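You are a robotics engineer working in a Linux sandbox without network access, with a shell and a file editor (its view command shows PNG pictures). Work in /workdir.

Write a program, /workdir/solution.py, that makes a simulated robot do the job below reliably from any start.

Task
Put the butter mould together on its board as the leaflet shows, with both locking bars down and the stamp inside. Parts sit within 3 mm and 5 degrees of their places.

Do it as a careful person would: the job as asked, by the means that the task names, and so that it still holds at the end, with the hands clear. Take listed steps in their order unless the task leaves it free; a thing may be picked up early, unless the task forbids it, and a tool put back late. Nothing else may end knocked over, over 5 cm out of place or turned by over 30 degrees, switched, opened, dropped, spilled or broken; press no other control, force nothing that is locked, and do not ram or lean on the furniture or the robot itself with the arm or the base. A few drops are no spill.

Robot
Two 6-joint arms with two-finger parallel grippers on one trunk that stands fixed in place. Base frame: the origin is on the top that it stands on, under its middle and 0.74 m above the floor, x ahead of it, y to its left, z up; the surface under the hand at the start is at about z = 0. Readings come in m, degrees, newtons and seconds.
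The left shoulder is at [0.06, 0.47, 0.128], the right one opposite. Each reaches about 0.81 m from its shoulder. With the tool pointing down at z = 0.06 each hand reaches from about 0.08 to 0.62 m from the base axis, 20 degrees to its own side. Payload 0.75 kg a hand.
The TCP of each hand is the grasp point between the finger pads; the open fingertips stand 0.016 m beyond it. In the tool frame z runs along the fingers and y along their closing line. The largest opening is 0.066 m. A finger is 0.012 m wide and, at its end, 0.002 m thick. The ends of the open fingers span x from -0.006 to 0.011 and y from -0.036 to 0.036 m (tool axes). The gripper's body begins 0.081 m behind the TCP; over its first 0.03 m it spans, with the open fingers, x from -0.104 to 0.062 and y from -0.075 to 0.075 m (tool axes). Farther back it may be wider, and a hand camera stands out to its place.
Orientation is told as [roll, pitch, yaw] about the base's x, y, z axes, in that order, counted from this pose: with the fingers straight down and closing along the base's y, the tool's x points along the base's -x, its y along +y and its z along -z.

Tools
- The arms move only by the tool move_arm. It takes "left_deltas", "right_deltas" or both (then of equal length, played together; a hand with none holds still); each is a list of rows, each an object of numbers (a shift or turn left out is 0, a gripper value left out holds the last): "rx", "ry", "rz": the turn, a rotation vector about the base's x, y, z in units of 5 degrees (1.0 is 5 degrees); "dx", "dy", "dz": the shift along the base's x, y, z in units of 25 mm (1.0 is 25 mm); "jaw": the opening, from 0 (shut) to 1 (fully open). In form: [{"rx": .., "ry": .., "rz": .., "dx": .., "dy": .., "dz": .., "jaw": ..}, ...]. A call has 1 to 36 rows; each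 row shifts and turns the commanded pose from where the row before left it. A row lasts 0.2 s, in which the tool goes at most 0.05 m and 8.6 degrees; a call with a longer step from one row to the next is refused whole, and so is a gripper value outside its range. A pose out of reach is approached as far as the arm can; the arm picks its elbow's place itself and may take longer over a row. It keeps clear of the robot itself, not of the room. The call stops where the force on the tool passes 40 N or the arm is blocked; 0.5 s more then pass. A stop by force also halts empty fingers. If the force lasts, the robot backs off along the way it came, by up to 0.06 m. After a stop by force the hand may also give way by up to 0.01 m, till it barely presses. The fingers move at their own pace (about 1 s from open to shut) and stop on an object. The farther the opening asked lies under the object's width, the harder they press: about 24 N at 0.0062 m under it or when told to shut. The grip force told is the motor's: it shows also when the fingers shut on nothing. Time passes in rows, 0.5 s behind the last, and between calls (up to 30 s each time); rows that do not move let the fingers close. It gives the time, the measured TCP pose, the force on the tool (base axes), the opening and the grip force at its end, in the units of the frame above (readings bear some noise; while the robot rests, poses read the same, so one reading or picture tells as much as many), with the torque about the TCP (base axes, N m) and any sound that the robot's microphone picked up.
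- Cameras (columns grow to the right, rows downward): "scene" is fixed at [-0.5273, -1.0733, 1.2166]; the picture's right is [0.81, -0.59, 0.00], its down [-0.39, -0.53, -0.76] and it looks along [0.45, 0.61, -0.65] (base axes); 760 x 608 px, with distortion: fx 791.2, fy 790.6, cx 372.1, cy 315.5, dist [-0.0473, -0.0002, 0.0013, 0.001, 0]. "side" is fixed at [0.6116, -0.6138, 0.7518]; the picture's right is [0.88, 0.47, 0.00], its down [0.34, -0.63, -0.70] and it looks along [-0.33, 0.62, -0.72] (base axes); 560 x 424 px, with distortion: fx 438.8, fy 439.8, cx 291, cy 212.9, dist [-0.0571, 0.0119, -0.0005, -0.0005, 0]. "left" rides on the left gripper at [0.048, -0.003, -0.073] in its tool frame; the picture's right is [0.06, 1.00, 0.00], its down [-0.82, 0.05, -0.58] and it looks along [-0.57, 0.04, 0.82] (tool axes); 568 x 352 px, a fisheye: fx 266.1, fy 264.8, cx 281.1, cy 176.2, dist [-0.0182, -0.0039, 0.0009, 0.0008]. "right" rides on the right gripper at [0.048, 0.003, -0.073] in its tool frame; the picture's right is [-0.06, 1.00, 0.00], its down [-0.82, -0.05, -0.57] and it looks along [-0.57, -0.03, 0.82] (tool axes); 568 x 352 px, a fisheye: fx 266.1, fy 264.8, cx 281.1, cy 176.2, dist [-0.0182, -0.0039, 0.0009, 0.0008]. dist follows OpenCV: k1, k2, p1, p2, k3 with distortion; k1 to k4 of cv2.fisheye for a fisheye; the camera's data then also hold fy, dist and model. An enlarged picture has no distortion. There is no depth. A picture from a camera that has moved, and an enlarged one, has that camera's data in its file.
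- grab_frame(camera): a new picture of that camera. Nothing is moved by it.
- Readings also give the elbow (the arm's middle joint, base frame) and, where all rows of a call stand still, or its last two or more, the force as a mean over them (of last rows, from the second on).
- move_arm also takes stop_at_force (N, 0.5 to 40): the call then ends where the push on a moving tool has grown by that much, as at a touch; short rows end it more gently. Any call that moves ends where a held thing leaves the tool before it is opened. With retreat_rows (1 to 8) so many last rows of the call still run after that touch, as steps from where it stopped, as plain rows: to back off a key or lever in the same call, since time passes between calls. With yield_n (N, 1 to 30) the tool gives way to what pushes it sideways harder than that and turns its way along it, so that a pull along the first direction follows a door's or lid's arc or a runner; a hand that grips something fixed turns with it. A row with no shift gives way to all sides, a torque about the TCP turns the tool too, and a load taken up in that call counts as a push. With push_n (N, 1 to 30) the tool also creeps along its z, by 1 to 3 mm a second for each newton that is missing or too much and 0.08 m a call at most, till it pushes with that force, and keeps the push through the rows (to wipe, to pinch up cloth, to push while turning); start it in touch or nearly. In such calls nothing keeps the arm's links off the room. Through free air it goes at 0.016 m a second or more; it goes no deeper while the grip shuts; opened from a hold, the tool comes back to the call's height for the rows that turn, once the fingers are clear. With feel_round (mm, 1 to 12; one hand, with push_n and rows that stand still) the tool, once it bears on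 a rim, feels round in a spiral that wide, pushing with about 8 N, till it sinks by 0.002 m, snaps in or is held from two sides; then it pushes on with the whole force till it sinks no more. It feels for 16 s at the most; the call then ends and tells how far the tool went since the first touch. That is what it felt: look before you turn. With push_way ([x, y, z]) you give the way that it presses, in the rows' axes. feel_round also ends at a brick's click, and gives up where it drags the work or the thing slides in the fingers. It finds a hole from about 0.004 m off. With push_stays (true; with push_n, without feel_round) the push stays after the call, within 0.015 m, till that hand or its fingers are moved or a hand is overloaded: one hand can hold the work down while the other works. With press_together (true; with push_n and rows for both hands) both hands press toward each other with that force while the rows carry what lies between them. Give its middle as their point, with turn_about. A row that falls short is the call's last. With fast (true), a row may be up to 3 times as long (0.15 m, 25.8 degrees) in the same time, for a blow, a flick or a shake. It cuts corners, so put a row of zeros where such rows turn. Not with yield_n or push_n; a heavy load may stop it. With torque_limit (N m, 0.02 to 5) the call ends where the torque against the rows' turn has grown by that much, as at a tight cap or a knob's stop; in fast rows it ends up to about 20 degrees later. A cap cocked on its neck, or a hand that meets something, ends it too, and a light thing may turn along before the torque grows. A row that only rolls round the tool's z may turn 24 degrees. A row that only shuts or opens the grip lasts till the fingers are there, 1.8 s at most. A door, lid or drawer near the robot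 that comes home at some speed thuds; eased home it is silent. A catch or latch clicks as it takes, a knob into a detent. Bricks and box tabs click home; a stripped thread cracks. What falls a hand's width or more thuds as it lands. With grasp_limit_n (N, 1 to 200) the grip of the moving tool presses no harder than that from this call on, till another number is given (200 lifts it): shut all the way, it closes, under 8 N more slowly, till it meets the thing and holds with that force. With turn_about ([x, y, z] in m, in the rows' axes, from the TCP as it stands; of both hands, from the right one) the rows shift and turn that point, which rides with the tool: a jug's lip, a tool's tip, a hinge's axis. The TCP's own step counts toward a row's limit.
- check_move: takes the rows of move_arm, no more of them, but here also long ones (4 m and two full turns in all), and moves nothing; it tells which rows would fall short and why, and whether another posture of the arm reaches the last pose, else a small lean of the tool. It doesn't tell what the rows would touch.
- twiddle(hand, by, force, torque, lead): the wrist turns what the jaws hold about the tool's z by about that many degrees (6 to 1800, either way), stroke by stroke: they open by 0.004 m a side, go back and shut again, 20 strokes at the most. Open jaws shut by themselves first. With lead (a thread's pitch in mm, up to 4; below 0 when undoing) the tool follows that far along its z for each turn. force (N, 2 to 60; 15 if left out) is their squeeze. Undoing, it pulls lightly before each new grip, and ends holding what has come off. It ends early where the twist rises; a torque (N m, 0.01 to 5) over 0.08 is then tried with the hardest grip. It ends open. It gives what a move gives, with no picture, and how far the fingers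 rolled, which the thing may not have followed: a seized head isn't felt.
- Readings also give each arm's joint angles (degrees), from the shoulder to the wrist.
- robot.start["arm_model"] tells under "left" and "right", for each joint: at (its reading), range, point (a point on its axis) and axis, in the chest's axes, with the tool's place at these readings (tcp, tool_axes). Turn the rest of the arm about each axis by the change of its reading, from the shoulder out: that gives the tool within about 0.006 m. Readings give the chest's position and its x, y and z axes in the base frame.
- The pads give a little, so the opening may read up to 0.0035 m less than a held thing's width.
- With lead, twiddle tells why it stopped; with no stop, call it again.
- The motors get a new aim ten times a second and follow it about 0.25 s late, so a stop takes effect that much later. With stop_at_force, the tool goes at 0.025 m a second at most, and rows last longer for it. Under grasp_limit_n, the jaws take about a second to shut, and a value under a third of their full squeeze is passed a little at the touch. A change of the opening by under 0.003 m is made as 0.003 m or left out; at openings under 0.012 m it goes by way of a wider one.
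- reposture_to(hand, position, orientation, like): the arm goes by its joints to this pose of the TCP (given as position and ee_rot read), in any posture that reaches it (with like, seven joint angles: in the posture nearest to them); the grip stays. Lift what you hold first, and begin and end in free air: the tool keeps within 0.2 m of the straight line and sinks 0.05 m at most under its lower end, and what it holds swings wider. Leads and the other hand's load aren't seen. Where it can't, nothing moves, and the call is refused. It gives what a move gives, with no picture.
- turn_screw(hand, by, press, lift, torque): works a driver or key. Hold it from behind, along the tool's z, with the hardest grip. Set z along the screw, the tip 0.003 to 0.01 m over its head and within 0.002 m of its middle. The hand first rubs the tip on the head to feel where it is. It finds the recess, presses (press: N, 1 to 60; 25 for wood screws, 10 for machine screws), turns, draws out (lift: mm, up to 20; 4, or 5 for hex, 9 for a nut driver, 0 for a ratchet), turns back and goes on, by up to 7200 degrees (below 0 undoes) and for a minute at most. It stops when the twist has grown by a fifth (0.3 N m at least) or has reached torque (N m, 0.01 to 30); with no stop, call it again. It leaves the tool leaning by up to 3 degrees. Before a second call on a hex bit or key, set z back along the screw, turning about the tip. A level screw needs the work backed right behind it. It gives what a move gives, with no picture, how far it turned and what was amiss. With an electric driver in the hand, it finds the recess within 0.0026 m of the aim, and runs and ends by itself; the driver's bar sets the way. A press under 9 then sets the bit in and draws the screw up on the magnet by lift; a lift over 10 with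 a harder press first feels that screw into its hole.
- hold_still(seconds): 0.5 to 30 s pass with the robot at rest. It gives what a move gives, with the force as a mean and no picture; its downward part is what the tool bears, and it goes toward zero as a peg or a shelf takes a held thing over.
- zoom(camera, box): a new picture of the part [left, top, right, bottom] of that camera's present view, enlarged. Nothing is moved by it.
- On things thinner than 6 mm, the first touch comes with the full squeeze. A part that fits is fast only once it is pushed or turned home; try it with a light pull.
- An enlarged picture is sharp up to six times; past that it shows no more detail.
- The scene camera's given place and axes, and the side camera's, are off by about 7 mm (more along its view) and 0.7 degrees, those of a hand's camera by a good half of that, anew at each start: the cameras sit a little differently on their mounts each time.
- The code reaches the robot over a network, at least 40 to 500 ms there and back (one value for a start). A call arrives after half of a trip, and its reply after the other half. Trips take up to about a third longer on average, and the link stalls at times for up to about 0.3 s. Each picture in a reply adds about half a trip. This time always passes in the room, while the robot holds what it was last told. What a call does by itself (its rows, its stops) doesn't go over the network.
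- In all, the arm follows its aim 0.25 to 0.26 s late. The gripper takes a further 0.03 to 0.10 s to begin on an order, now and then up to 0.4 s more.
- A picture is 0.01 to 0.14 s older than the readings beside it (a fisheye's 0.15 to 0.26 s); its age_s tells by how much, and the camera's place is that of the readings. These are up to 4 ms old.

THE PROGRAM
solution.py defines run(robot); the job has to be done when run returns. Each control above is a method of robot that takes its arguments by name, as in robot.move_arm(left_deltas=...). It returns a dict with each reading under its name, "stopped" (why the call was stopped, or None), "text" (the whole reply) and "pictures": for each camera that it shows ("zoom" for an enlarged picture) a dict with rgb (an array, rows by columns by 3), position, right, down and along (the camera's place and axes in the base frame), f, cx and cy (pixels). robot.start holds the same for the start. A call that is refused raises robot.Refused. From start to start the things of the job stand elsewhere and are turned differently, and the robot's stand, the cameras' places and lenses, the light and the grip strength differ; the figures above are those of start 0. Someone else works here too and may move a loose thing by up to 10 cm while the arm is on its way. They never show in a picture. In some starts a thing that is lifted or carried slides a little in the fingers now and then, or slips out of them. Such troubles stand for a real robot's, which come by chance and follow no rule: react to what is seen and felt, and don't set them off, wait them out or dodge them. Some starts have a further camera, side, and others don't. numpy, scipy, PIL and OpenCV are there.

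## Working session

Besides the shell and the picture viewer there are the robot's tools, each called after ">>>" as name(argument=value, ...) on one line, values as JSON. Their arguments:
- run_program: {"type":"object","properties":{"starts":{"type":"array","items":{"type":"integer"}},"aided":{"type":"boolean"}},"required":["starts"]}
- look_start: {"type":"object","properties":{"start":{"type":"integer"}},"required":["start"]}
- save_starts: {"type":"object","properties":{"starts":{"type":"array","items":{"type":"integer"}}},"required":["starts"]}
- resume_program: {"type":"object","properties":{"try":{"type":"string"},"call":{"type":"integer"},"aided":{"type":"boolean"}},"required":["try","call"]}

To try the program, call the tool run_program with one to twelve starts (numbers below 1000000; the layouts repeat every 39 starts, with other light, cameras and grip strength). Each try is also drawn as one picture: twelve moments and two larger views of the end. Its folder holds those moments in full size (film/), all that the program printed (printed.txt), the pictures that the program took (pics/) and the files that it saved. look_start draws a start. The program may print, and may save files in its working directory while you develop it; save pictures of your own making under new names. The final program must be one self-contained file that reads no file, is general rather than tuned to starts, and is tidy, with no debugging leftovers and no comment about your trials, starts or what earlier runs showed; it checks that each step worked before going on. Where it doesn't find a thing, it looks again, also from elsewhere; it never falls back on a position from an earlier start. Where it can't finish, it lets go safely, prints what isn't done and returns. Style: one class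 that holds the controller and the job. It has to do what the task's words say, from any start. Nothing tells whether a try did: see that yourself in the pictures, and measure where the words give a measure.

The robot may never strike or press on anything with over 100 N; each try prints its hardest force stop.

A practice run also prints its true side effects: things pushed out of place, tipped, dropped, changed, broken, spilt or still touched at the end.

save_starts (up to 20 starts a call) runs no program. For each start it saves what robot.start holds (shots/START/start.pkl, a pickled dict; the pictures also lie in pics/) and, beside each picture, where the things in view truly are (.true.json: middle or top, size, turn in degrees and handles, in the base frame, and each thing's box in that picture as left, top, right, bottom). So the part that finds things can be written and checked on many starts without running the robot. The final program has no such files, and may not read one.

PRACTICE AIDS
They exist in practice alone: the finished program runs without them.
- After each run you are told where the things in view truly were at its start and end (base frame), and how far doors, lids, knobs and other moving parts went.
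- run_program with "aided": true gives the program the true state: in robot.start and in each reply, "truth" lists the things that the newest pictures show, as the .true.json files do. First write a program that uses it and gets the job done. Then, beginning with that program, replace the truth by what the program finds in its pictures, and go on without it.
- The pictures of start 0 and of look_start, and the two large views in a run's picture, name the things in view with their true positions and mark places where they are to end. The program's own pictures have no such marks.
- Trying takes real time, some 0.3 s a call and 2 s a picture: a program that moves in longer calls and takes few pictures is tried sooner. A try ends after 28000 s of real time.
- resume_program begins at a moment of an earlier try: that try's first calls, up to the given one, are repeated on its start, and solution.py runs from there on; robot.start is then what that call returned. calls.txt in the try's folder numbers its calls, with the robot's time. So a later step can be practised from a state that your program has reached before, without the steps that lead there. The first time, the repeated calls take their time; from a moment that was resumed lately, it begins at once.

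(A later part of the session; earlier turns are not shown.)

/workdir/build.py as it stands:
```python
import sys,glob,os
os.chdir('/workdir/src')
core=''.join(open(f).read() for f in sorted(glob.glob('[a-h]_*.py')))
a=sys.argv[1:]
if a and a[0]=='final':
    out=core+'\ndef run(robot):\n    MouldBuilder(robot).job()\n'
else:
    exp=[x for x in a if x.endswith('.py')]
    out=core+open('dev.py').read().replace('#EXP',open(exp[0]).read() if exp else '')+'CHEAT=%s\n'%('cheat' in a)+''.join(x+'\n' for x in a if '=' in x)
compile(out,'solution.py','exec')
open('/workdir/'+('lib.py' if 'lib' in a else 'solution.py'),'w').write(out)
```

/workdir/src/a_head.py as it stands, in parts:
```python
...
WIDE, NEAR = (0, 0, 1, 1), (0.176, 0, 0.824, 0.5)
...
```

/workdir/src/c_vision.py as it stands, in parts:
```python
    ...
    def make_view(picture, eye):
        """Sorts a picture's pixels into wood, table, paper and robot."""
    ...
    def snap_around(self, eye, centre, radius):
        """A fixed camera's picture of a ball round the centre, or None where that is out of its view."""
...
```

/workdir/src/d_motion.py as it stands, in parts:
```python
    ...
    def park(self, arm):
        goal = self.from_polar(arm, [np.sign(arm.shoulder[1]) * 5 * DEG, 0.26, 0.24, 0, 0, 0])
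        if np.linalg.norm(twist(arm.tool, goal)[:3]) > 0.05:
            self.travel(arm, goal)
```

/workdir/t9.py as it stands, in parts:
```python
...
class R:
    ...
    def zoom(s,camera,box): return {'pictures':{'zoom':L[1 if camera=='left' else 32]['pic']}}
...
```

```bash
cd /workdir; cat src/g_job.py src/h_act.py
```

```text
    # ---- Planning ----

    @staticmethod
    def grips(kind):
        """The poses of the tool on a part, each with a cost for its tilt and its shift off the middle."""
        turns = range(0, 360, 30 if kind == "stamp" else 180)
        shifts = {"side": (0, -25, 25), "bar": (0, -10, 10)}.get(kind, (0,))
        return [((tilt / 12) ** 2 + 2 * bool(shift),
                 upright(shift * MM, 0, GRIP_HEIGHT[kind] * MM, turn * DEG) @ pose(turn=(0, tilt * DEG, 0)) @ DOWN)
                for turn in turns for tilt in (0, -8, 8, -16, 16, -24, 24, -32, 32) for shift in shifts]

    def stance(self, arm, tool, lift, boxes, load=None):
        """The cost of coming straight down on a pose from lift above it."""
        tools = [tool, raised(tool, lift)]
        cost = max(self.strain(arm, tool) for tool in tools)
        return cost if np.isinf(cost) else cost + self.crowding(self.hand_clearance(tools, boxes, load).min())

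    def pick_options(self, part, T):
        """The ways (cost, arm, grip) to take a part that stands at the pose T."""
        options = []
        for arm in self.arms:
            boxes = self.obstacles(arm, without=part)
            options += [(cost + self.stance(arm, T @ grip, 0.03, boxes, FINGER_POINTS), arm, grip)
                        for cost, grip in self.grips(part.kind)]
        return sorted((option for option in options if option[0] < 40), key=lambda option: option[0])

    def best_move(self, part, options, goals, lift):
        """The cheapest (cost, arm, grip, goal) that brings the part from one of the options to one of the goals."""
        best = (np.inf, None, None, None)
        boxes = self.obstacles(self.arms[0], without=part)
        for cost, arm, grip in options:
            for goal in goals:
                if cost < best[0]:
                    total = cost + self.stance(arm, goal @ grip, lift, boxes)
                    best = min(best, (total, arm, grip, goal), key=lambda option: option[0])
        return best

    def seats(self, kind, index):
        """The poses on the board in which a part fills the place: only a side has one way round."""
        seat = self.place_pose(kind, index)
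        return [seat] if kind == "side" else [seat, seat @ upright(0, 0, 0, np.pi)]

    def relay(self, part, options, goals, lift):
        """A move that stands the part on a free spot, from where one of the arms gets it to a goal."""
        boxes, body = self.obstacles(self.arms[0], without=part), self.models[part.kind].body
        spots = [upright(x, y, 0, yaw * DEG) for x, y, yaw in lattice(
            np.arange(0.1, 0.47, 0.04), np.arange(-0.24, 0.25, 0.04), np.arange(0, 360, 30))]
        room = self.clearance(spots, boxes, body)
        far = [max(np.linalg.norm(spot[:2, 3] - arm.shoulder[:2]) for arm in self.arms) for spot in spots]
        order = np.argsort(np.maximum(far, 0.5) + 2 * np.maximum(0.05 - room, 0))
        best = (np.inf, None, None, None)
        for index in order[room[order] > 0.02][:90]:
            first = self.best_move(part, options, [spots[index]], 0.03)
            if first[0] < best[0]:
                total = first[0] + self.best_move(part, self.pick_options(part, spots[index]), goals, lift)[0]
                best = min(best, (total + self.crowding(room[index] / 2), *first[1:]), key=lambda option: option[0])
            if best[0] < 1:
                break
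        return best

    def plan(self, kind):
        """The next move for a part of this kind: (part, arm, grip, goal, seat). A relay has no seat."""
        taken = [part.seat[:3, 3] for part in self.parts if part.kind == kind and part.seat is not None]
        seats = [seat for index in range(len(PLACES[kind])) for seat in self.seats(kind, index)
                 if not any(np.allclose(seat[:3, 3], place) for place in taken)]
        goals, lift = [self.board.T @ seat for seat in seats], ENTRIES[kind][0][0] * MM + 0.01
        loose = [(part, self.pick_options(part, part.T)) for part in self.parts if part.kind == kind and part.seat is None]
        (cost, arm, grip, goal), part, options = min(
            ((self.best_move(part, options, goals, lift), part, options) for part, options in loose), key=lambda move: move[0][0])
        if cost > 6:
            other = self.relay(part, options, goals, lift)
            if other[0] + 5 < cost:
                return (part, *other[1:], None)
        if arm is None:
            raise RuntimeError(f"no arm can bring the {kind} to its place")
        return part, arm, grip, goal, inv(self.board.T) @ goal

    # ---- Taking and setting ----

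    def confirm(self, arm, part, zooms):
        """Looks at a part from the hand, and makes sure that it is where it was thought to be."""
        if self.support(self.look(arm, part.T[:3, 3], zooms), part) < 0.6:
            raise LookupError(f"the {part.kind} is not where it was")

    def pick(self, arm, part, grip):
        width = GRIP_WIDTH[part.kind] * MM
        self.travel(arm, raised(part.T @ grip, 0.07), width + 30 * MM)
        self.confirm(arm, part, (WIDE,))
        self.settle(arm, raised(part.T @ grip, 0.046), spread((3, 3, 5), 1.5), width + 15 * MM)
        self.confirm(arm, part, (NEAR,))
        if not self.settle(arm, part.T @ grip, spread((1.2, 1.2, 2), 1)):
            raise LookupError(f"the fingers did not get round the {part.kind}")
        self.set_fingers(arm, 0)
        if abs(arm.opening - width + 1 * MM) > 3 * MM:
            raise LookupError(f"the fingers missed the {part.kind}")
        arm.held, arm.grip, arm.square_grip, part.seat = part, inv(arm.tool) @ part.T, inv(grip), None
        self.follow(arm, [raised(arm.tool, 0.04)])
        self.confirm(arm, part, (NEAR, WIDE))

    def release(self, arm, seat):
        """Takes the load off the part, opens the fingers a little and draws them straight up."""
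        part = arm.held
        self.send(arm, [np.r_[0, 0, np.clip(arm.force[2] / STIFFNESS, 0, 12 * MM), 0, 0, 0]])
        arm.held, part.seat = None, seat
        self.set_fingers(arm, (GRIP_WIDTH[part.kind] + (10 if part.kind == "bar" else 18)) * MM)
        self.follow(arm, [raised(arm.tool, 0.015), raised(arm.tool, 0.05)])

    def true_seat(self, part, seat):
        """The seat's pose, moved with the grooves and notches of the sides as these really stand."""
        sides = [side for side in self.parts if side.kind == "side" and side.seat is not None]
        if part.kind == "side":
            return self.board.T @ seat
        nominal = np.array([[seat[0, 3], side.seat[1, 3], 70 * MM] for side in sides])
        actual = np.array([carry(inv(self.board.T) @ side.T @ inv(side.seat), point) for side, point in zip(sides, nominal)])
        shift, line = (actual - nominal).mean(0), actual[1] - actual[0]
        return self.board.T @ pose(seat[:3, 3] + shift * [1, 1, 0], (0, 0, -line[0] / line[1])) @ pose(-seat[:3, 3]) @ seat

    def steer(self, arm, goal, sink, gain, turns=(1, 1, 1)):
        """One step that sinks the held part and corrects its place and its turn toward the goal."""
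        T = arm.held.T
        miss = twist(T, goal)
        turn = gap(T, goal)[3:]
        turn = T[:3, :3] @ (np.sign(turn) * np.clip(0.8 * (np.abs(turn) - 0.25 * DEG), 0, 2.5 * DEG) * turns)
        shift = np.r_[np.clip(gain * miss[:2], -4 * MM, 4 * MM), -sink]
        self.nudge(arm, np.r_[shift + np.cross(turn, arm.tool[:3, 3] - T[:3, 3]), turn])

    def work_in(self, arm, seat, lead):
        """Lowers the held part along its entry, feeling sideways where it rests on a rim. Gives whether it got home."""
        part, stuck, baseline = arm.held, 0, []
        for height, shift, tilt in ENTRIES[part.kind]:
            for _ in range(24):
                frame = self.true_seat(part, seat) @ lead
                goal = frame @ pose((shift * MM, 0, height * MM), (0, tilt * DEG, 0)) @ inv(lead)
                miss = carry(inv(frame), part.T[:3, 3]) - [shift * MM, 0, height * MM]
                load = arm.force[2] - np.median(baseline or [arm.force[2]])
                self.trace(part, frame, lead, height, load, stuck)
                if load < 3:
                    stuck, aside = 0, np.hypot(*miss[:2])
                    if height and miss[2] < 0.9 * MM and abs(miss[0]) < 0.8 * MM:
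                        break
                    sink = np.clip(miss[2] - 4 * MM, 2 * MM, 6 * MM) if height == 0 or miss[2] > 2 * MM else max(miss[2], 0)
                    self.steer(arm, goal, sink, 0.6)
                    if len(baseline) < 3:
                        baseline.append(arm.force[2])
                elif height == 0 and miss[2] < 1.5 * MM:
                    return True
                elif stuck < len(SEARCH):
                    if stuck % 4 == 0:
                        self.look(arm, goal[:3, 3], (NEAR,))
                    goal = frame @ pose((0, SEARCH[stuck] * MM, 0)) @ inv(frame) @ goal
                    self.steer(arm, goal, np.clip((4.5 - load) / STIFFNESS, 0, 1 * MM), 1.0, (1, 0, 1))
                    stuck += 1
                else:
                    return False
            else:
                return False
        return False

    def trace(self, *a):
        pass

    def insert(self, arm, seat):
        part = arm.held
        height, shift, tilt = ENTRIES[part.kind][0]
        lead = upright(0, 0, 0, 90 * DEG if part.kind == "stamp" else 0)
        if (inv(arm.grip) @ arm.mount)[:3, 3] @ lead[:3, 0] < 0:
            lead = lead @ upright(0, 0, 0, np.pi)

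        def above(extra):
            start = lead @ pose((shift * MM, 0, height * MM + extra), (0, tilt * DEG, 0)) @ inv(lead)
            return self.true_seat(part, seat) @ start @ inv(arm.grip)

        self.travel(arm, above(0.03))
        self.confirm(arm, self.board, (NEAR, WIDE))
        for _ in range(8):
            self.settle(arm, above(0.011), spread((2, 2, 4), 1))
            self.look(arm, (self.board.T @ seat)[:3, 3], (NEAR, WIDE), fixed=True)
            if self.work_in(arm, seat, lead):
                self.steer(arm, part.T, 2.5 * MM, 0)
                self.look(arm, part.T[:3, 3], (NEAR, WIDE))
                if np.abs(carry(inv(self.board.T @ seat) @ part.T, self.models[part.kind].body) - self.models[part.kind].body)[:, 2].max() < 2 * MM:
                    return self.release(arm, seat)
            self.send(arm, [np.r_[0, 0, np.clip(arm.force[2] / STIFFNESS, 0, 12 * MM), 0, 0, 0]])
            self.follow(arm, [raised(arm.tool, above(0.02)[2, 3] - arm.tool[2, 3])], pace=8 * MM)
        raise RuntimeError(f"the {part.kind} does not go into its place")

    def set_down(self, arm, goal):
        """Stands the held part on the table."""
        part = arm.held
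        self.travel(arm, raised(goal, 0.035) @ inv(arm.grip))
        self.look(arm, goal[:3, 3], (NEAR, WIDE))
        self.settle(arm, raised(goal, 0.012) @ inv(arm.grip), spread((4, 4, 4), 1))
        baseline = arm.force[2]
        for _ in range(14):
            self.steer(arm, goal, 2.5 * MM, 0.3)
            if arm.force[2] - baseline > 3.5:
                break
        self.release(arm, None)

    def move_part(self, kind):
        part, arm, grip, goal, seat = self.plan(kind)
        for other in self.arms:
            if other is not arm:
                self.park(other)
        self.pick(arm, part, grip)
        if seat is None:
            self.set_down(arm, goal)
        else:
            self.insert(arm, seat)
        self.confirm(arm, part, (NEAR, WIDE))
```

```bash
cd /workdir; cat src/dev.py src/dev_exp3.py vs.py
```

```text
import time, pickle, os, traceback
KIND={'mould board':'board','grooved mould side':'side','mould end':'end','notched locking bar':'bar','butter stamp':'stamp'}
def fmt(g): return '[%6.2f %6.2f %6.2f |%6.2f %6.2f %6.2f]'%(*(g[:3]/MM),*(g[3:]/DEG))
def true_things(start):
    import json,glob
    th={}
    for f in glob.glob(f'/workdir/shots/{start%39}/pics/*.true.json'):
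        for t in json.load(open(f))['things']: th[(t['name'],tuple(t['centre']))]=t
    return list(th.values())
def true_parts(things):
    return [SimpleNamespace(kind=KIND[t['name']],seat=None,T=upright(*t['centre'][:2],0,(t['yaw']+(90 if KIND[t['name']] in('end','bar') else 0))*DEG)) for t in things if t['name'] in KIND]
def true_leaflet(things):
    for t in things:
        if 'leaflet' in t['name']: return upright(*t['centre'][:2],0,(t['yaw']+90)*DEG)@pose((-.0965,0,0))
def overlay(view,edges):
    im=(255*(view.rgb[:,:,::-1]/255)**.7).astype('u1'); s=1.5
    im=cv2.resize(im,None,fx=s,fy=s,interpolation=cv2.INTER_CUBIC)
    for e in edges:
        if e.view is view:
            for uv,o,f,fr in zip(e.uv,e.miss,e.found,e.free):
                c=(0,0,255) if not f else (0,255,255) if abs(o)>1 else (255,255,0) if fr else (0,255,0)
                cv2.circle(im,tuple(np.round(((uv+.5)*s-.5)*8).astype(int)),7,c,-1,cv2.LINE_AA,3)
    return im
class Spy:
    def __init__(s,robot): s.r=robot; s.start=robot.start; s.n=0; s.Refused=robot.Refused; s.last=robot.start; s.wall=0
    def __getattr__(s,k):
        def f(**a):
            s.n+=1; t=time.time(); r=getattr(s.r,k)(**a); s.wall+=time.time()-t
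            if 't' in r and 'left_position' in r: s.last=r
            return r
        return f
class Dev(MouldBuilder):
    def __init__(self,robot):
        self.t0=time.time(); self.nlook=0; os.makedirs('o',exist_ok=True)
        super().__init__(Spy(robot))
    def P(self,*a):
        open('out.txt','a').write('%4d %4.0f '%(self.robot.n,time.time()-self.t0)+' '.join(('%.3f'%x if isinstance(x,float) else str(x)) for x in a)+'\n')
    def cheat(self):
        th=true_things(int(os.getcwd().split('start')[-1].split('_')[0]))
        self.parts=true_parts(th); self.board=[p for p in self.parts if p.kind=='board'][0]; self.leaflet=true_leaflet(th)
    def look(self,arm,centre,*a,**k):
        before=arm.tool; grip=arm.grip; state=pickle.dumps((self.parts,self.board,self.arms,self.fixed)) if KEEP else None
        edges=super().look(arm,centre,*a,**k)
        views=list({id(e.view):e.view for e in edges}.values()); parts=list({id(e.part):e.part for e in edges}.values())
        self.P('  look',arm.name[0],len(views),'d',fmt(twist(before,arm.tool)),'grip '+fmt(gap(grip,arm.grip)) if arm.held else '',' '.join('%s%s%.2f'%(p.kind[:2],'*' if p is arm.held else '',self.support(edges,p)) for p in parts))
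        if views:
            ims=[overlay(v,edges) for v in views]; h=max(i.shape[0] for i in ims)
            cv2.imwrite('o/%04d.jpg'%self.robot.n,np.hstack([np.pad(i,((0,h-i.shape[0]),(0,0),(0,0))) for i in ims]),[1,88])
        if KEEP: open('o/%04d.pkl'%self.robot.n,'wb').write(state)
        return edges
    def send(self,arm,moves,opening=None):
        before=arm.read
        try: super().send(arm,moves,opening)
        except LookupError as e: self.P('  STOPPED',e,self.robot.last['stopped']); raise
        with open('sends.txt','a') as f:
            print(self.robot.n,arm.name[0],len(moves),*np.round(self.joint_moves(arm,twist(before,arm.read))/DEG,2),*np.round(self.joint_moves(arm,twist(arm.read,arm.aim))/DEG,2),*arm.force,arm.opening,file=f)
    def trace(self,part,frame,lead,height,load,stuck):
        self.P('   step',part.kind,'to',height,fmt(gap(frame,part.T@lead)),'load %.1f'%load,'stuck %d'%stuck if stuck else '')
    def plan(self,kind):
        r=super().plan(kind); part,arm,grip,goal,seat=r
        self.P('PLAN',kind,arm.name,'tilt %.0f'%(np.arccos(-grip[2,2])/DEG),np.round(grip[:3,3]*1000),'from',np.round(part.T[:2,3],3),'to',np.round(goal[:3,3],3),'RELAY' if seat is None else '')
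        return r
    def work_in(self,arm,seat,lead):
        n=self.robot.n; r=super().work_in(arm,seat,lead); self.P('WORK',arm.held.kind,r,'calls',self.robot.n-n); return r
    def release(self,arm,seat):
        p=arm.held
        if seat is not None: self.P('RELEASE',fmt(gap(self.board.T@seat,p.T)),arm.force,'board',np.round(self.board.T[:2,3]*1000,1))
        super().release(arm,seat)
#EXP
KEEP=False
VERBOSE=False
def run(robot):
    d=Dev(robot)
    try:
        if CHEAT: d.cheat()
        d.job()
    except Exception:
        d.P(traceback.format_exc()); print(traceback.format_exc()[-600:])
    d.P('END sim',d.robot.last['t'],'robot wall',d.robot.wall)
    def job(self):
        for arm in self.arms:
            self.find_mount(arm); self.P('mount',arm.name,np.round(arm.mount[:3,3]*1000,1))
        for arm in self.arms:
            self.look(arm,self.board.T[:3,3],(WIDE,))
        for arm in self.arms: self.park(arm)
        for eye in self.fixed:
            v=self.snap_around(eye,self.board.T[:3,3],.35)
            self.turn_eye(v,self.parts,2*DEG)
            e=self.adjust([v],self.parts,[(eye,None,eye.T,eye.doubt)],(8,5,4,3,2)); eye.doubt=spread(1,.05)
        for kind in PLACES:
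            while any(p.kind==kind and p.seat is None for p in self.parts):
                self.move_part(kind)
import sys,cv2,numpy as np,glob
d=sorted(glob.glob('runs/%s*'%sys.argv[1]))[-1]
ims=[]
for n in sys.argv[2:]:
    i=cv2.imread(d+'/o/%04d.jpg'%int(n));cv2.putText(i,n,(5,25),0,0.9,(0,255,255),2);ims.append(i)
W=max(i.shape[1] for i in ims);rows=[];cur=[]
W=max(W,1700)
for i in ims:
    if sum(c.shape[1] for c in cur)+i.shape[1]>W+10: rows.append(cur);cur=[]
    cur.append(i)
rows.append(cur)
o=[]
for r in rows:
    h=max(i.shape[0] for i in r);x=np.hstack([np.pad(i,((0,h-i.shape[0]),(0,0),(0,0))) for i in r]);o.append(np.pad(x,((0,0),(0,W+10-x.shape[1]),(0,0))))
o=np.vstack(o);s=min(1,2000/o.shape[1],1600/o.shape[0])
cv2.imwrite('m.png',cv2.resize(o,None,fx=s,fy=s,interpolation=cv2.INTER_AREA))
```

```bash
cd /workdir; ls runs/011_start14 runs/011_start14/o | head -80; grep -v "step\|look" runs/011_start14/out.txt | tail -40; tail -22 runs/011_start14/out.txt | head -12
```

```text
runs/011_start14:
calls.txt
film
film.png
o
out.txt
pics
printed.txt
sends.txt
solution.py

runs/011_start14/o:
0003.jpg
0004.jpg
0010.jpg
0012.jpg
0017.jpg
0020.jpg
0025.jpg
0039.jpg
0044.jpg
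0046.jpg
0048.jpg
0053.jpg
0056.jpg
0062.jpg
0086.jpg
0094.jpg
0099.jpg
0102.jpg
0104.jpg
0109.jpg
0112.jpg
0121.jpg
0148.jpg
0153.jpg
0155.jpg
0157.jpg
0162.jpg
0165.jpg
0172.jpg
0202.jpg
0207.jpg
0209.jpg
0211.jpg
   1    2 mount left [ 48.7  -0.2 -78.9]
   2    3 mount right [ 46.7   3.7 -73.9]
   8   17 PLAN side left tilt 0 [ 0.  0. 41.] from [0.305 0.172] to [0.194 0.043 0.014] 
  36   68 WORK side True calls 11
  39   72 RELEASE [  0.39   0.61  -0.07 |  0.05   0.20  -0.04] [-1.1  3.8  9.5] board [195.    4.5]
  44   79 PLAN side left tilt 0 [ 0.  0. 41.] from [0.279 0.355] to [ 0.196 -0.034  0.014] 
  91  156 WORK side True calls 29
  94  160 RELEASE [ -1.22  -0.15   0.11 | -0.09  -0.27   0.09] [-0.8  1.8 12.1] board [189.8   3.1]
  99  168 PLAN end right tilt 0 [ 0.  0. 38.] from [ 0.129 -0.205] to [0.133 0.002 0.022] 
 145  247 WORK end True calls 24
 148  251 RELEASE [ -0.25  -0.26  -0.29 |  0.09   0.56  -0.35] [ 0.7 -0.9 11.6] board [188.6   2.8]
 153  258 PLAN end right tilt 0 [ 0.  0. 38.] from [ 0.135 -0.159] to [0.245 0.004 0.022] 
 199  334 WORK end True calls 27
 202  339 RELEASE [  0.14  -0.13  -0.31 | -0.28  -0.44  -0.23] [-0.5 -0.3 12. ] board [188.7   2.5]
 207  346 PLAN bar right tilt 0 [ 0.  0. 25.] from [ 0.414 -0.219] to [0.272 0.004 0.056] 
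 211  355 Traceback (most recent call last):
  File "solution.py", line 978, in run
    d.job()
    ~~~~~^^
  File "solution.py", line 970, in job
    self.move_part(kind)
    ~~~~~~~~~~~~~~^^^^^^
  File "solution.py", line 882, in move_part
    self.pick(arm, part, grip)
    ~~~~~~~~~^^^^^^^^^^^^^^^^^
  File "solution.py", line 767, in pick
    self.confirm(arm, part, (NEAR,))
    ~~~~~~~~~~~~^^^^^^^^^^^^^^^^^^^^
  File "solution.py", line 760, in confirm
    raise LookupError(f"the {part.kind} is not where it was")
LookupError: the bar is not where it was

 211  355 END sim 235.200 robot wall 346.740
 207  346   look r 2 d [ -0.10  -0.16   0.34 | -0.05   0.07  -0.02]  bo0.99 si0.91 en1.00 si0.94 en0.37 ba0.99
 207  346 PLAN bar right tilt 0 [ 0.  0. 25.] from [ 0.414 -0.219] to [0.272 0.004 0.056] 
 209  353   look r 1 d [ -0.16   3.28  -0.23 |  0.14   0.10   0.01]  bo1.00 ba1.00 ba0.95
 211  355   look r 1 d [ -0.00   0.00   0.00 |  0.00   0.00   0.00]  ba0.00
 211  355 Traceback (most recent call last):
  File "solution.py", line 978, in run
    d.job()
    ~~~~~^^
  File "solution.py", line 970, in job
    self.move_part(kind)
    ~~~~~~~~~~~~~~^^^^^^
  File "solution.py", line 882, in move_part
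```

View /workdir/start0/pics/000_scene.png

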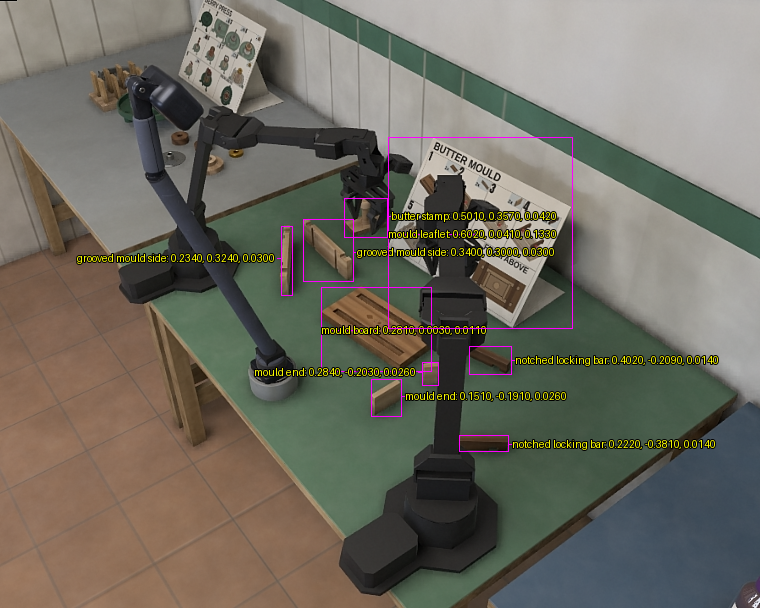

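View /workdir/lay0.png

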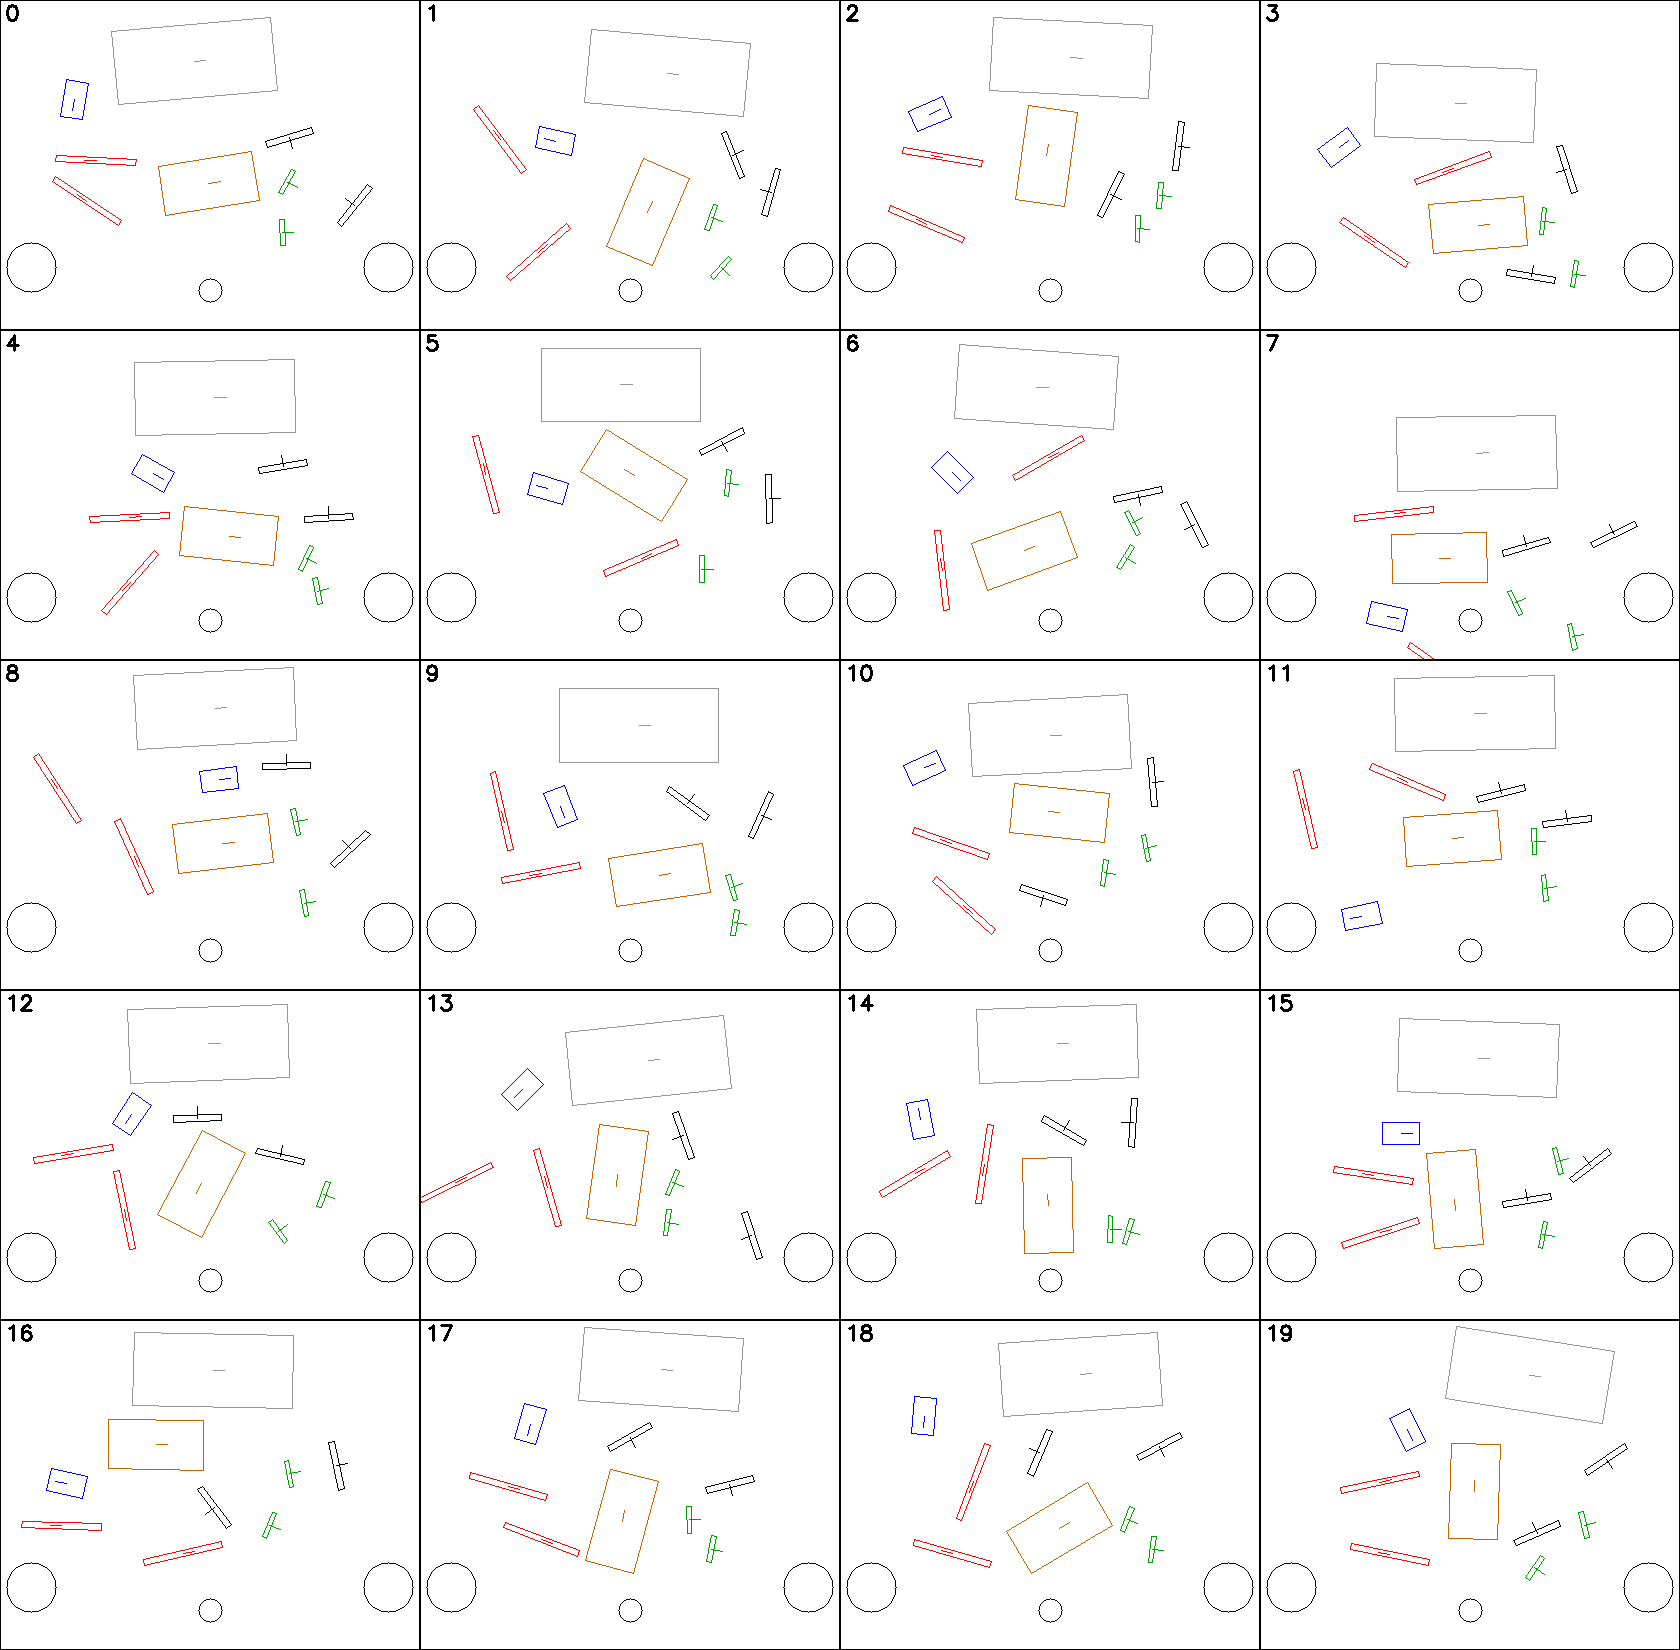

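```bash
cd /workdir; python3 vs.py 011_start14 209 211; grep -n "" runs/011_start14/calls.txt | tail -8; sed -n '/PLAN side left tilt 0 .* from \[0.279/,/RELEASE/p' runs/011_start14/out.txt | cut -c1-150
```

```text
204:204 224.4 s move_arm
205:205 226.4 s move_arm
206:206 226.6 s zoom
207:207 227.0 s zoom
208:208 233.1 s move_arm
209:209 233.4 s zoom
210:210 235.2 s move_arm
211:211 235.5 s zoom
  44   79 PLAN side left tilt 0 [ 0.  0. 41.] from [0.279 0.355] to [ 0.196 -0.034  0.014] 
  46   85   look l 1 d [  4.09   3.43  -0.36 | -0.34  -0.85   0.14]  bo1.00 si1.00 st1.00
  48   87   look l 1 d [ -0.11  -0.10  -0.31 |  0.03  -0.05  -0.09]  bo0.42 si1.00 st0.75
  53   95   look l 2 d [  0.16  -0.29   0.18 | -0.05  -0.03   0.06] grip [ -0.28  -0.21  -0.15 |  0.28  -0.03  -0.11] si*0.98 st0.96 bo1.00
  56  104   look l 2 d [ -3.18  -0.73  -2.08 |  0.73   0.40  -0.16] grip [  0.53   0.12  -0.41 |  0.00  -0.51   0.05] bo0.90 si*0.92 en1.00 si0.95 ba0
  62  113   look l 4 d [  0.18  -0.27   2.06 | -0.33   0.02   0.11] grip [ -0.38  -0.02   0.54 |  0.00   0.37  -0.01] bo0.98 si*0.98 en0.95 si0.92 ba0
  62  113    step side to 14 [ -0.91  -0.68  24.60 | -0.01   1.42   0.36] load 0.0 
  63  115    step side to 14 [ -3.97  -0.07  21.38 |  0.54   2.19   0.28] load 0.0 
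  64  116    step side to 14 [ -3.84  -0.97  13.64 | -0.18   2.13   0.62] load 0.8 
  65  117    step side to 14 [ -1.57  -1.49  11.52 | -0.58   2.05   0.33] load 0.0 
  65  117    step side to 9.500 [ -1.57  -1.49  11.52 | -0.58   2.05   0.33] load 0.0 
  66  118    step side to 9.500 [ -1.63   0.07   8.45 | -0.07   2.13   0.14] load -0.1 
  66  118    step side to 7 [ -1.63   0.07   8.45 | -0.07   2.13   0.14] load -0.1 
  67  119    step side to 7 [ -0.42  -0.20   8.24 | -0.27   2.14   0.14] load 0.4 
  68  121    step side to 7 [ -0.42   0.27   8.04 | -0.18   2.13   0.24] load 1.3 
  69  123    step side to 7 [ -0.33   0.04   7.05 | -0.08   2.13   0.24] load 1.4 
  70  124    step side to 7 [ -0.33  -0.06   6.55 | -0.08   2.13   0.35] load 1.4 
  71  125    step side to 7 [ -0.23  -0.24   6.54 | -0.18   2.13   0.35] load 0.4 
  72  127    step side to 7 [ -0.23  -0.44   6.34 | -0.19   2.13   0.45] load -0.1 
  73  128    step side to 7 [ -0.40  -0.17   4.54 | -0.08   2.23   0.36] load -1.0 
  74  130    step side to 7 [ -0.40  -0.17   4.54 | -0.08   2.23   0.36] load -0.3 
  75  131    step side to 7 [ -0.40  -0.17   4.54 | -0.08   2.23   0.36] load -0.6 
  76  133    step side to 7 [ -0.40  -0.17   4.54 | -0.08   2.23   0.36] load -0.5 
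  77  134    step side to 7 [ -0.30  -0.17   4.54 | -0.08   2.23   0.36] load -0.1 
  78  135    step side to 7 [ -0.30  -0.17   4.64 | -0.08   2.23   0.36] load -1.0 
  79  137    step side to 7 [ -0.27  -0.27   4.64 | -0.07   2.33   0.36] load 1.3 
  80  138    step side to 7 [ -0.27  -0.27   4.64 | -0.07   2.33   0.36] load 0.2 
  81  140    step side to 7 [ -0.17  -0.34   4.63 | -0.18   2.33   0.36] load 1.1 
  82  141    step side to 7 [  0.63  -0.45   4.93 | -0.17   2.33   0.16] load -1.0 
  82  141    step side to 4 [  0.63  -0.45   4.93 | -0.17   2.33   0.16] load -1.0 
  83  143    step side to 4 [  1.14  -0.06   4.93 | -0.16   2.34  -0.04] load 1.9 
  84  144    step side to 4 [  1.14   0.05   4.93 | -0.16   2.34  -0.14] load 0.8 
  85  146    step side to 4 [  2.45   0.60   4.75 | -0.07   2.03  -0.25] load 3.1 
  86  148   look l 1 d [  0.22   0.20  -1.06 |  0.01   0.03  -0.05] grip [  0.18   0.05  -0.48 | -0.07  -0.04  -0.02] bo0.88 si*0.98 en0.08 si0.42 ba1
  87  150    step side to 4 [  0.27   0.46   2.02 |  0.18   1.96  -0.04] load 4.3 stuck 1
  88  151    step side to 4 [  0.27   0.46   1.82 |  0.18   1.96  -0.04] load -1.7 stuck 2
  88  151    step side to 0 [  0.27   0.46   1.82 |  0.18   1.96  -0.04] load -1.7 
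  89  153    step side to 0 [  4.47   0.91   0.10 |  0.21   0.66  -0.25] load 1.2 
  90  154    step side to 0 [  4.70   0.92  -0.39 |  0.20   0.47  -0.55] load 2.1 
  91  156    step side to 0 [  5.10   0.99  -0.26 |  0.29   0.17  -0.55] load 9.3 
  91  156 WORK side True calls 29
  94  160   look l 2 d [  0.48   0.18   0.06 |  0.16  -0.16  -0.11] grip [ -0.24   0.03   0.28 |  0.15   0.04   0.38] bo0.93 si*0.99 en1.00 si0.72 ba1
  94  160 RELEASE [ -1.22  -0.15   0.11 | -0.09  -0.27   0.09] [-0.8  1.8 12.1] board [189.8   3.1]
```

View /workdir/m.png

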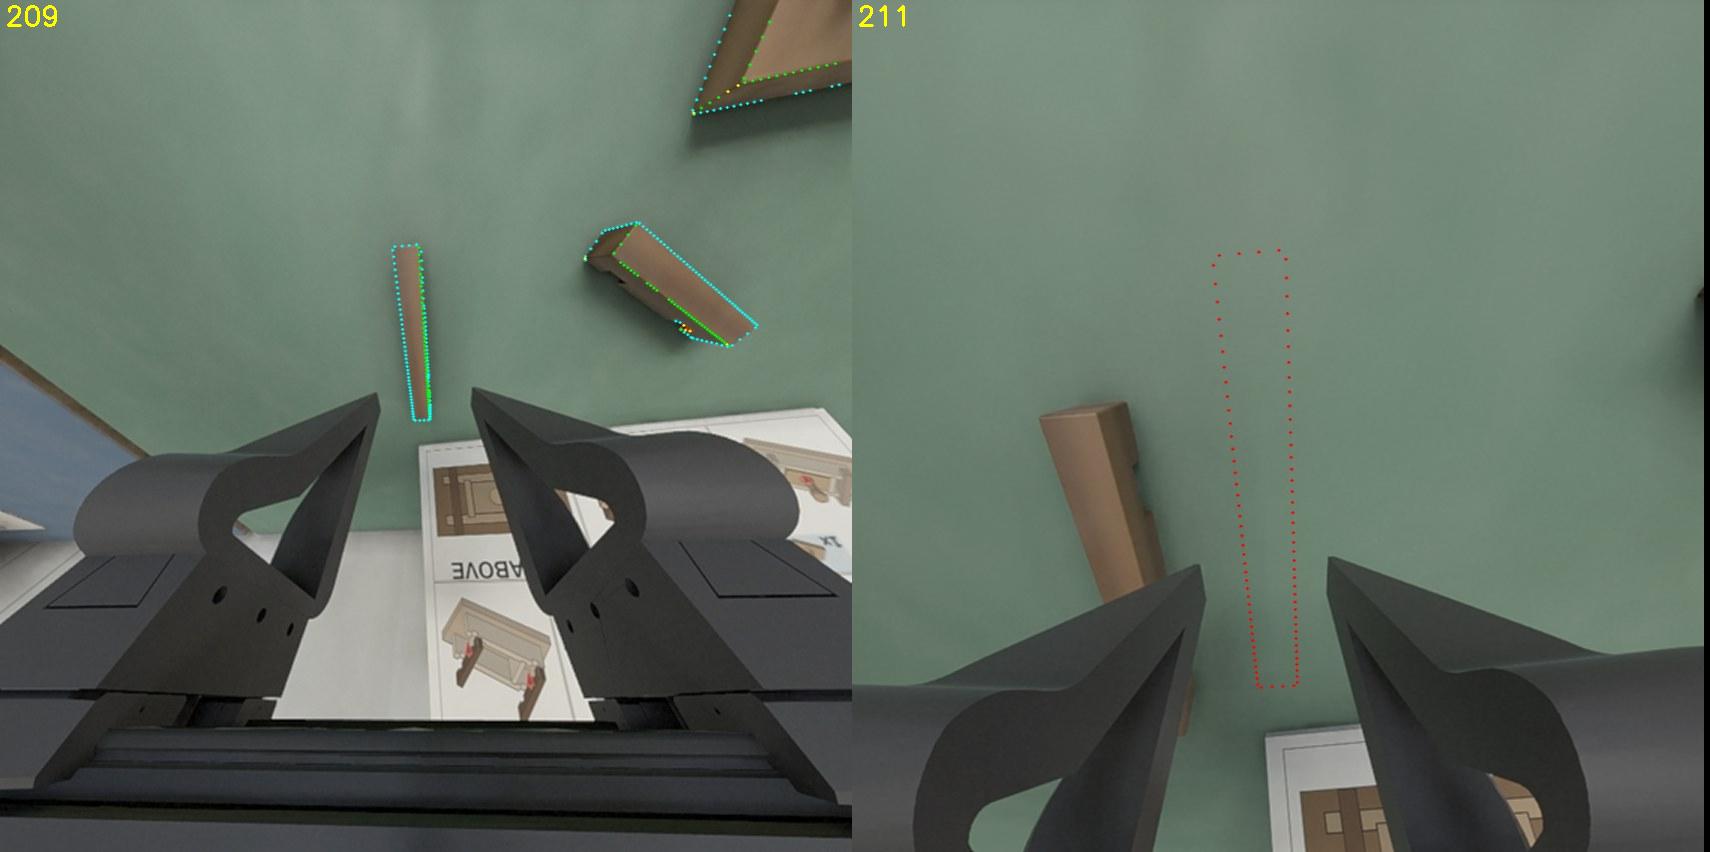

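```bash
cd /workdir; df -h . | tail -1; du -sh runs; ls runs/011_start14/pics | head -5; cat runs/011_start14/pics/$(ls runs/011_start14/pics | grep json | sed -n 6p)
cat > src/dev_exp4.py <<'EOF'
    def job(self):
        rec=[]; phase=[0]; inner=self.robot.r
        def snap(eye,shares):
            box=np.clip(shares,0,1)*np.tile(eye.first["rgb"].shape[1::-1],2); box=[int(round(v)) for v in box]
            r=self.robot.zoom(camera=eye.name,box=box); p=dict(r['pictures']['zoom'])
            p['rgb']=cv2.imencode('.png',p['rgb'])[1]
            rec.append((phase[0],eye.name,box,p)); return self.make_view(r['pictures']['zoom'],eye)
        self.snap=snap
        reads=[]
        for ph in (0,1):
            phase[0]=ph
            if ph:
                for arm in self.arms: self.park(arm)
            reads.append({k:v for k,v in self.robot.last.items() if k!='pictures'})
            for arm in self.arms:
                self.snap(arm.eye,NEAR); self.snap(arm.eye,WIDE)
            for eye in self.fixed:
                for y in (0,-.33,.33):
                    if eye.name=='scene' or y==0: self.snap_around(eye,(.25,y,0),.36)
        pickle.dump((rec,reads),open('survey.pkl','wb'))
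EOF
python3 build.py dev_exp4.py cheat
```

```text
/dev/vda        252G  2.1G   80G   3% /
497M	runs
000_left.json
000_left.png
000_right.json
000_right.png
000_scene.json
{"position": [0.2673, -0.1569, 0.3431], "right": [0.0521, 0.9985, -0.0164], "down": [0.8237, -0.0337, 0.5661], "along": [0.5647, -0.043, -0.8242], "f": 265.0, "cx": 276.6, "cy": 421.9, "age_s": 0.212}
```

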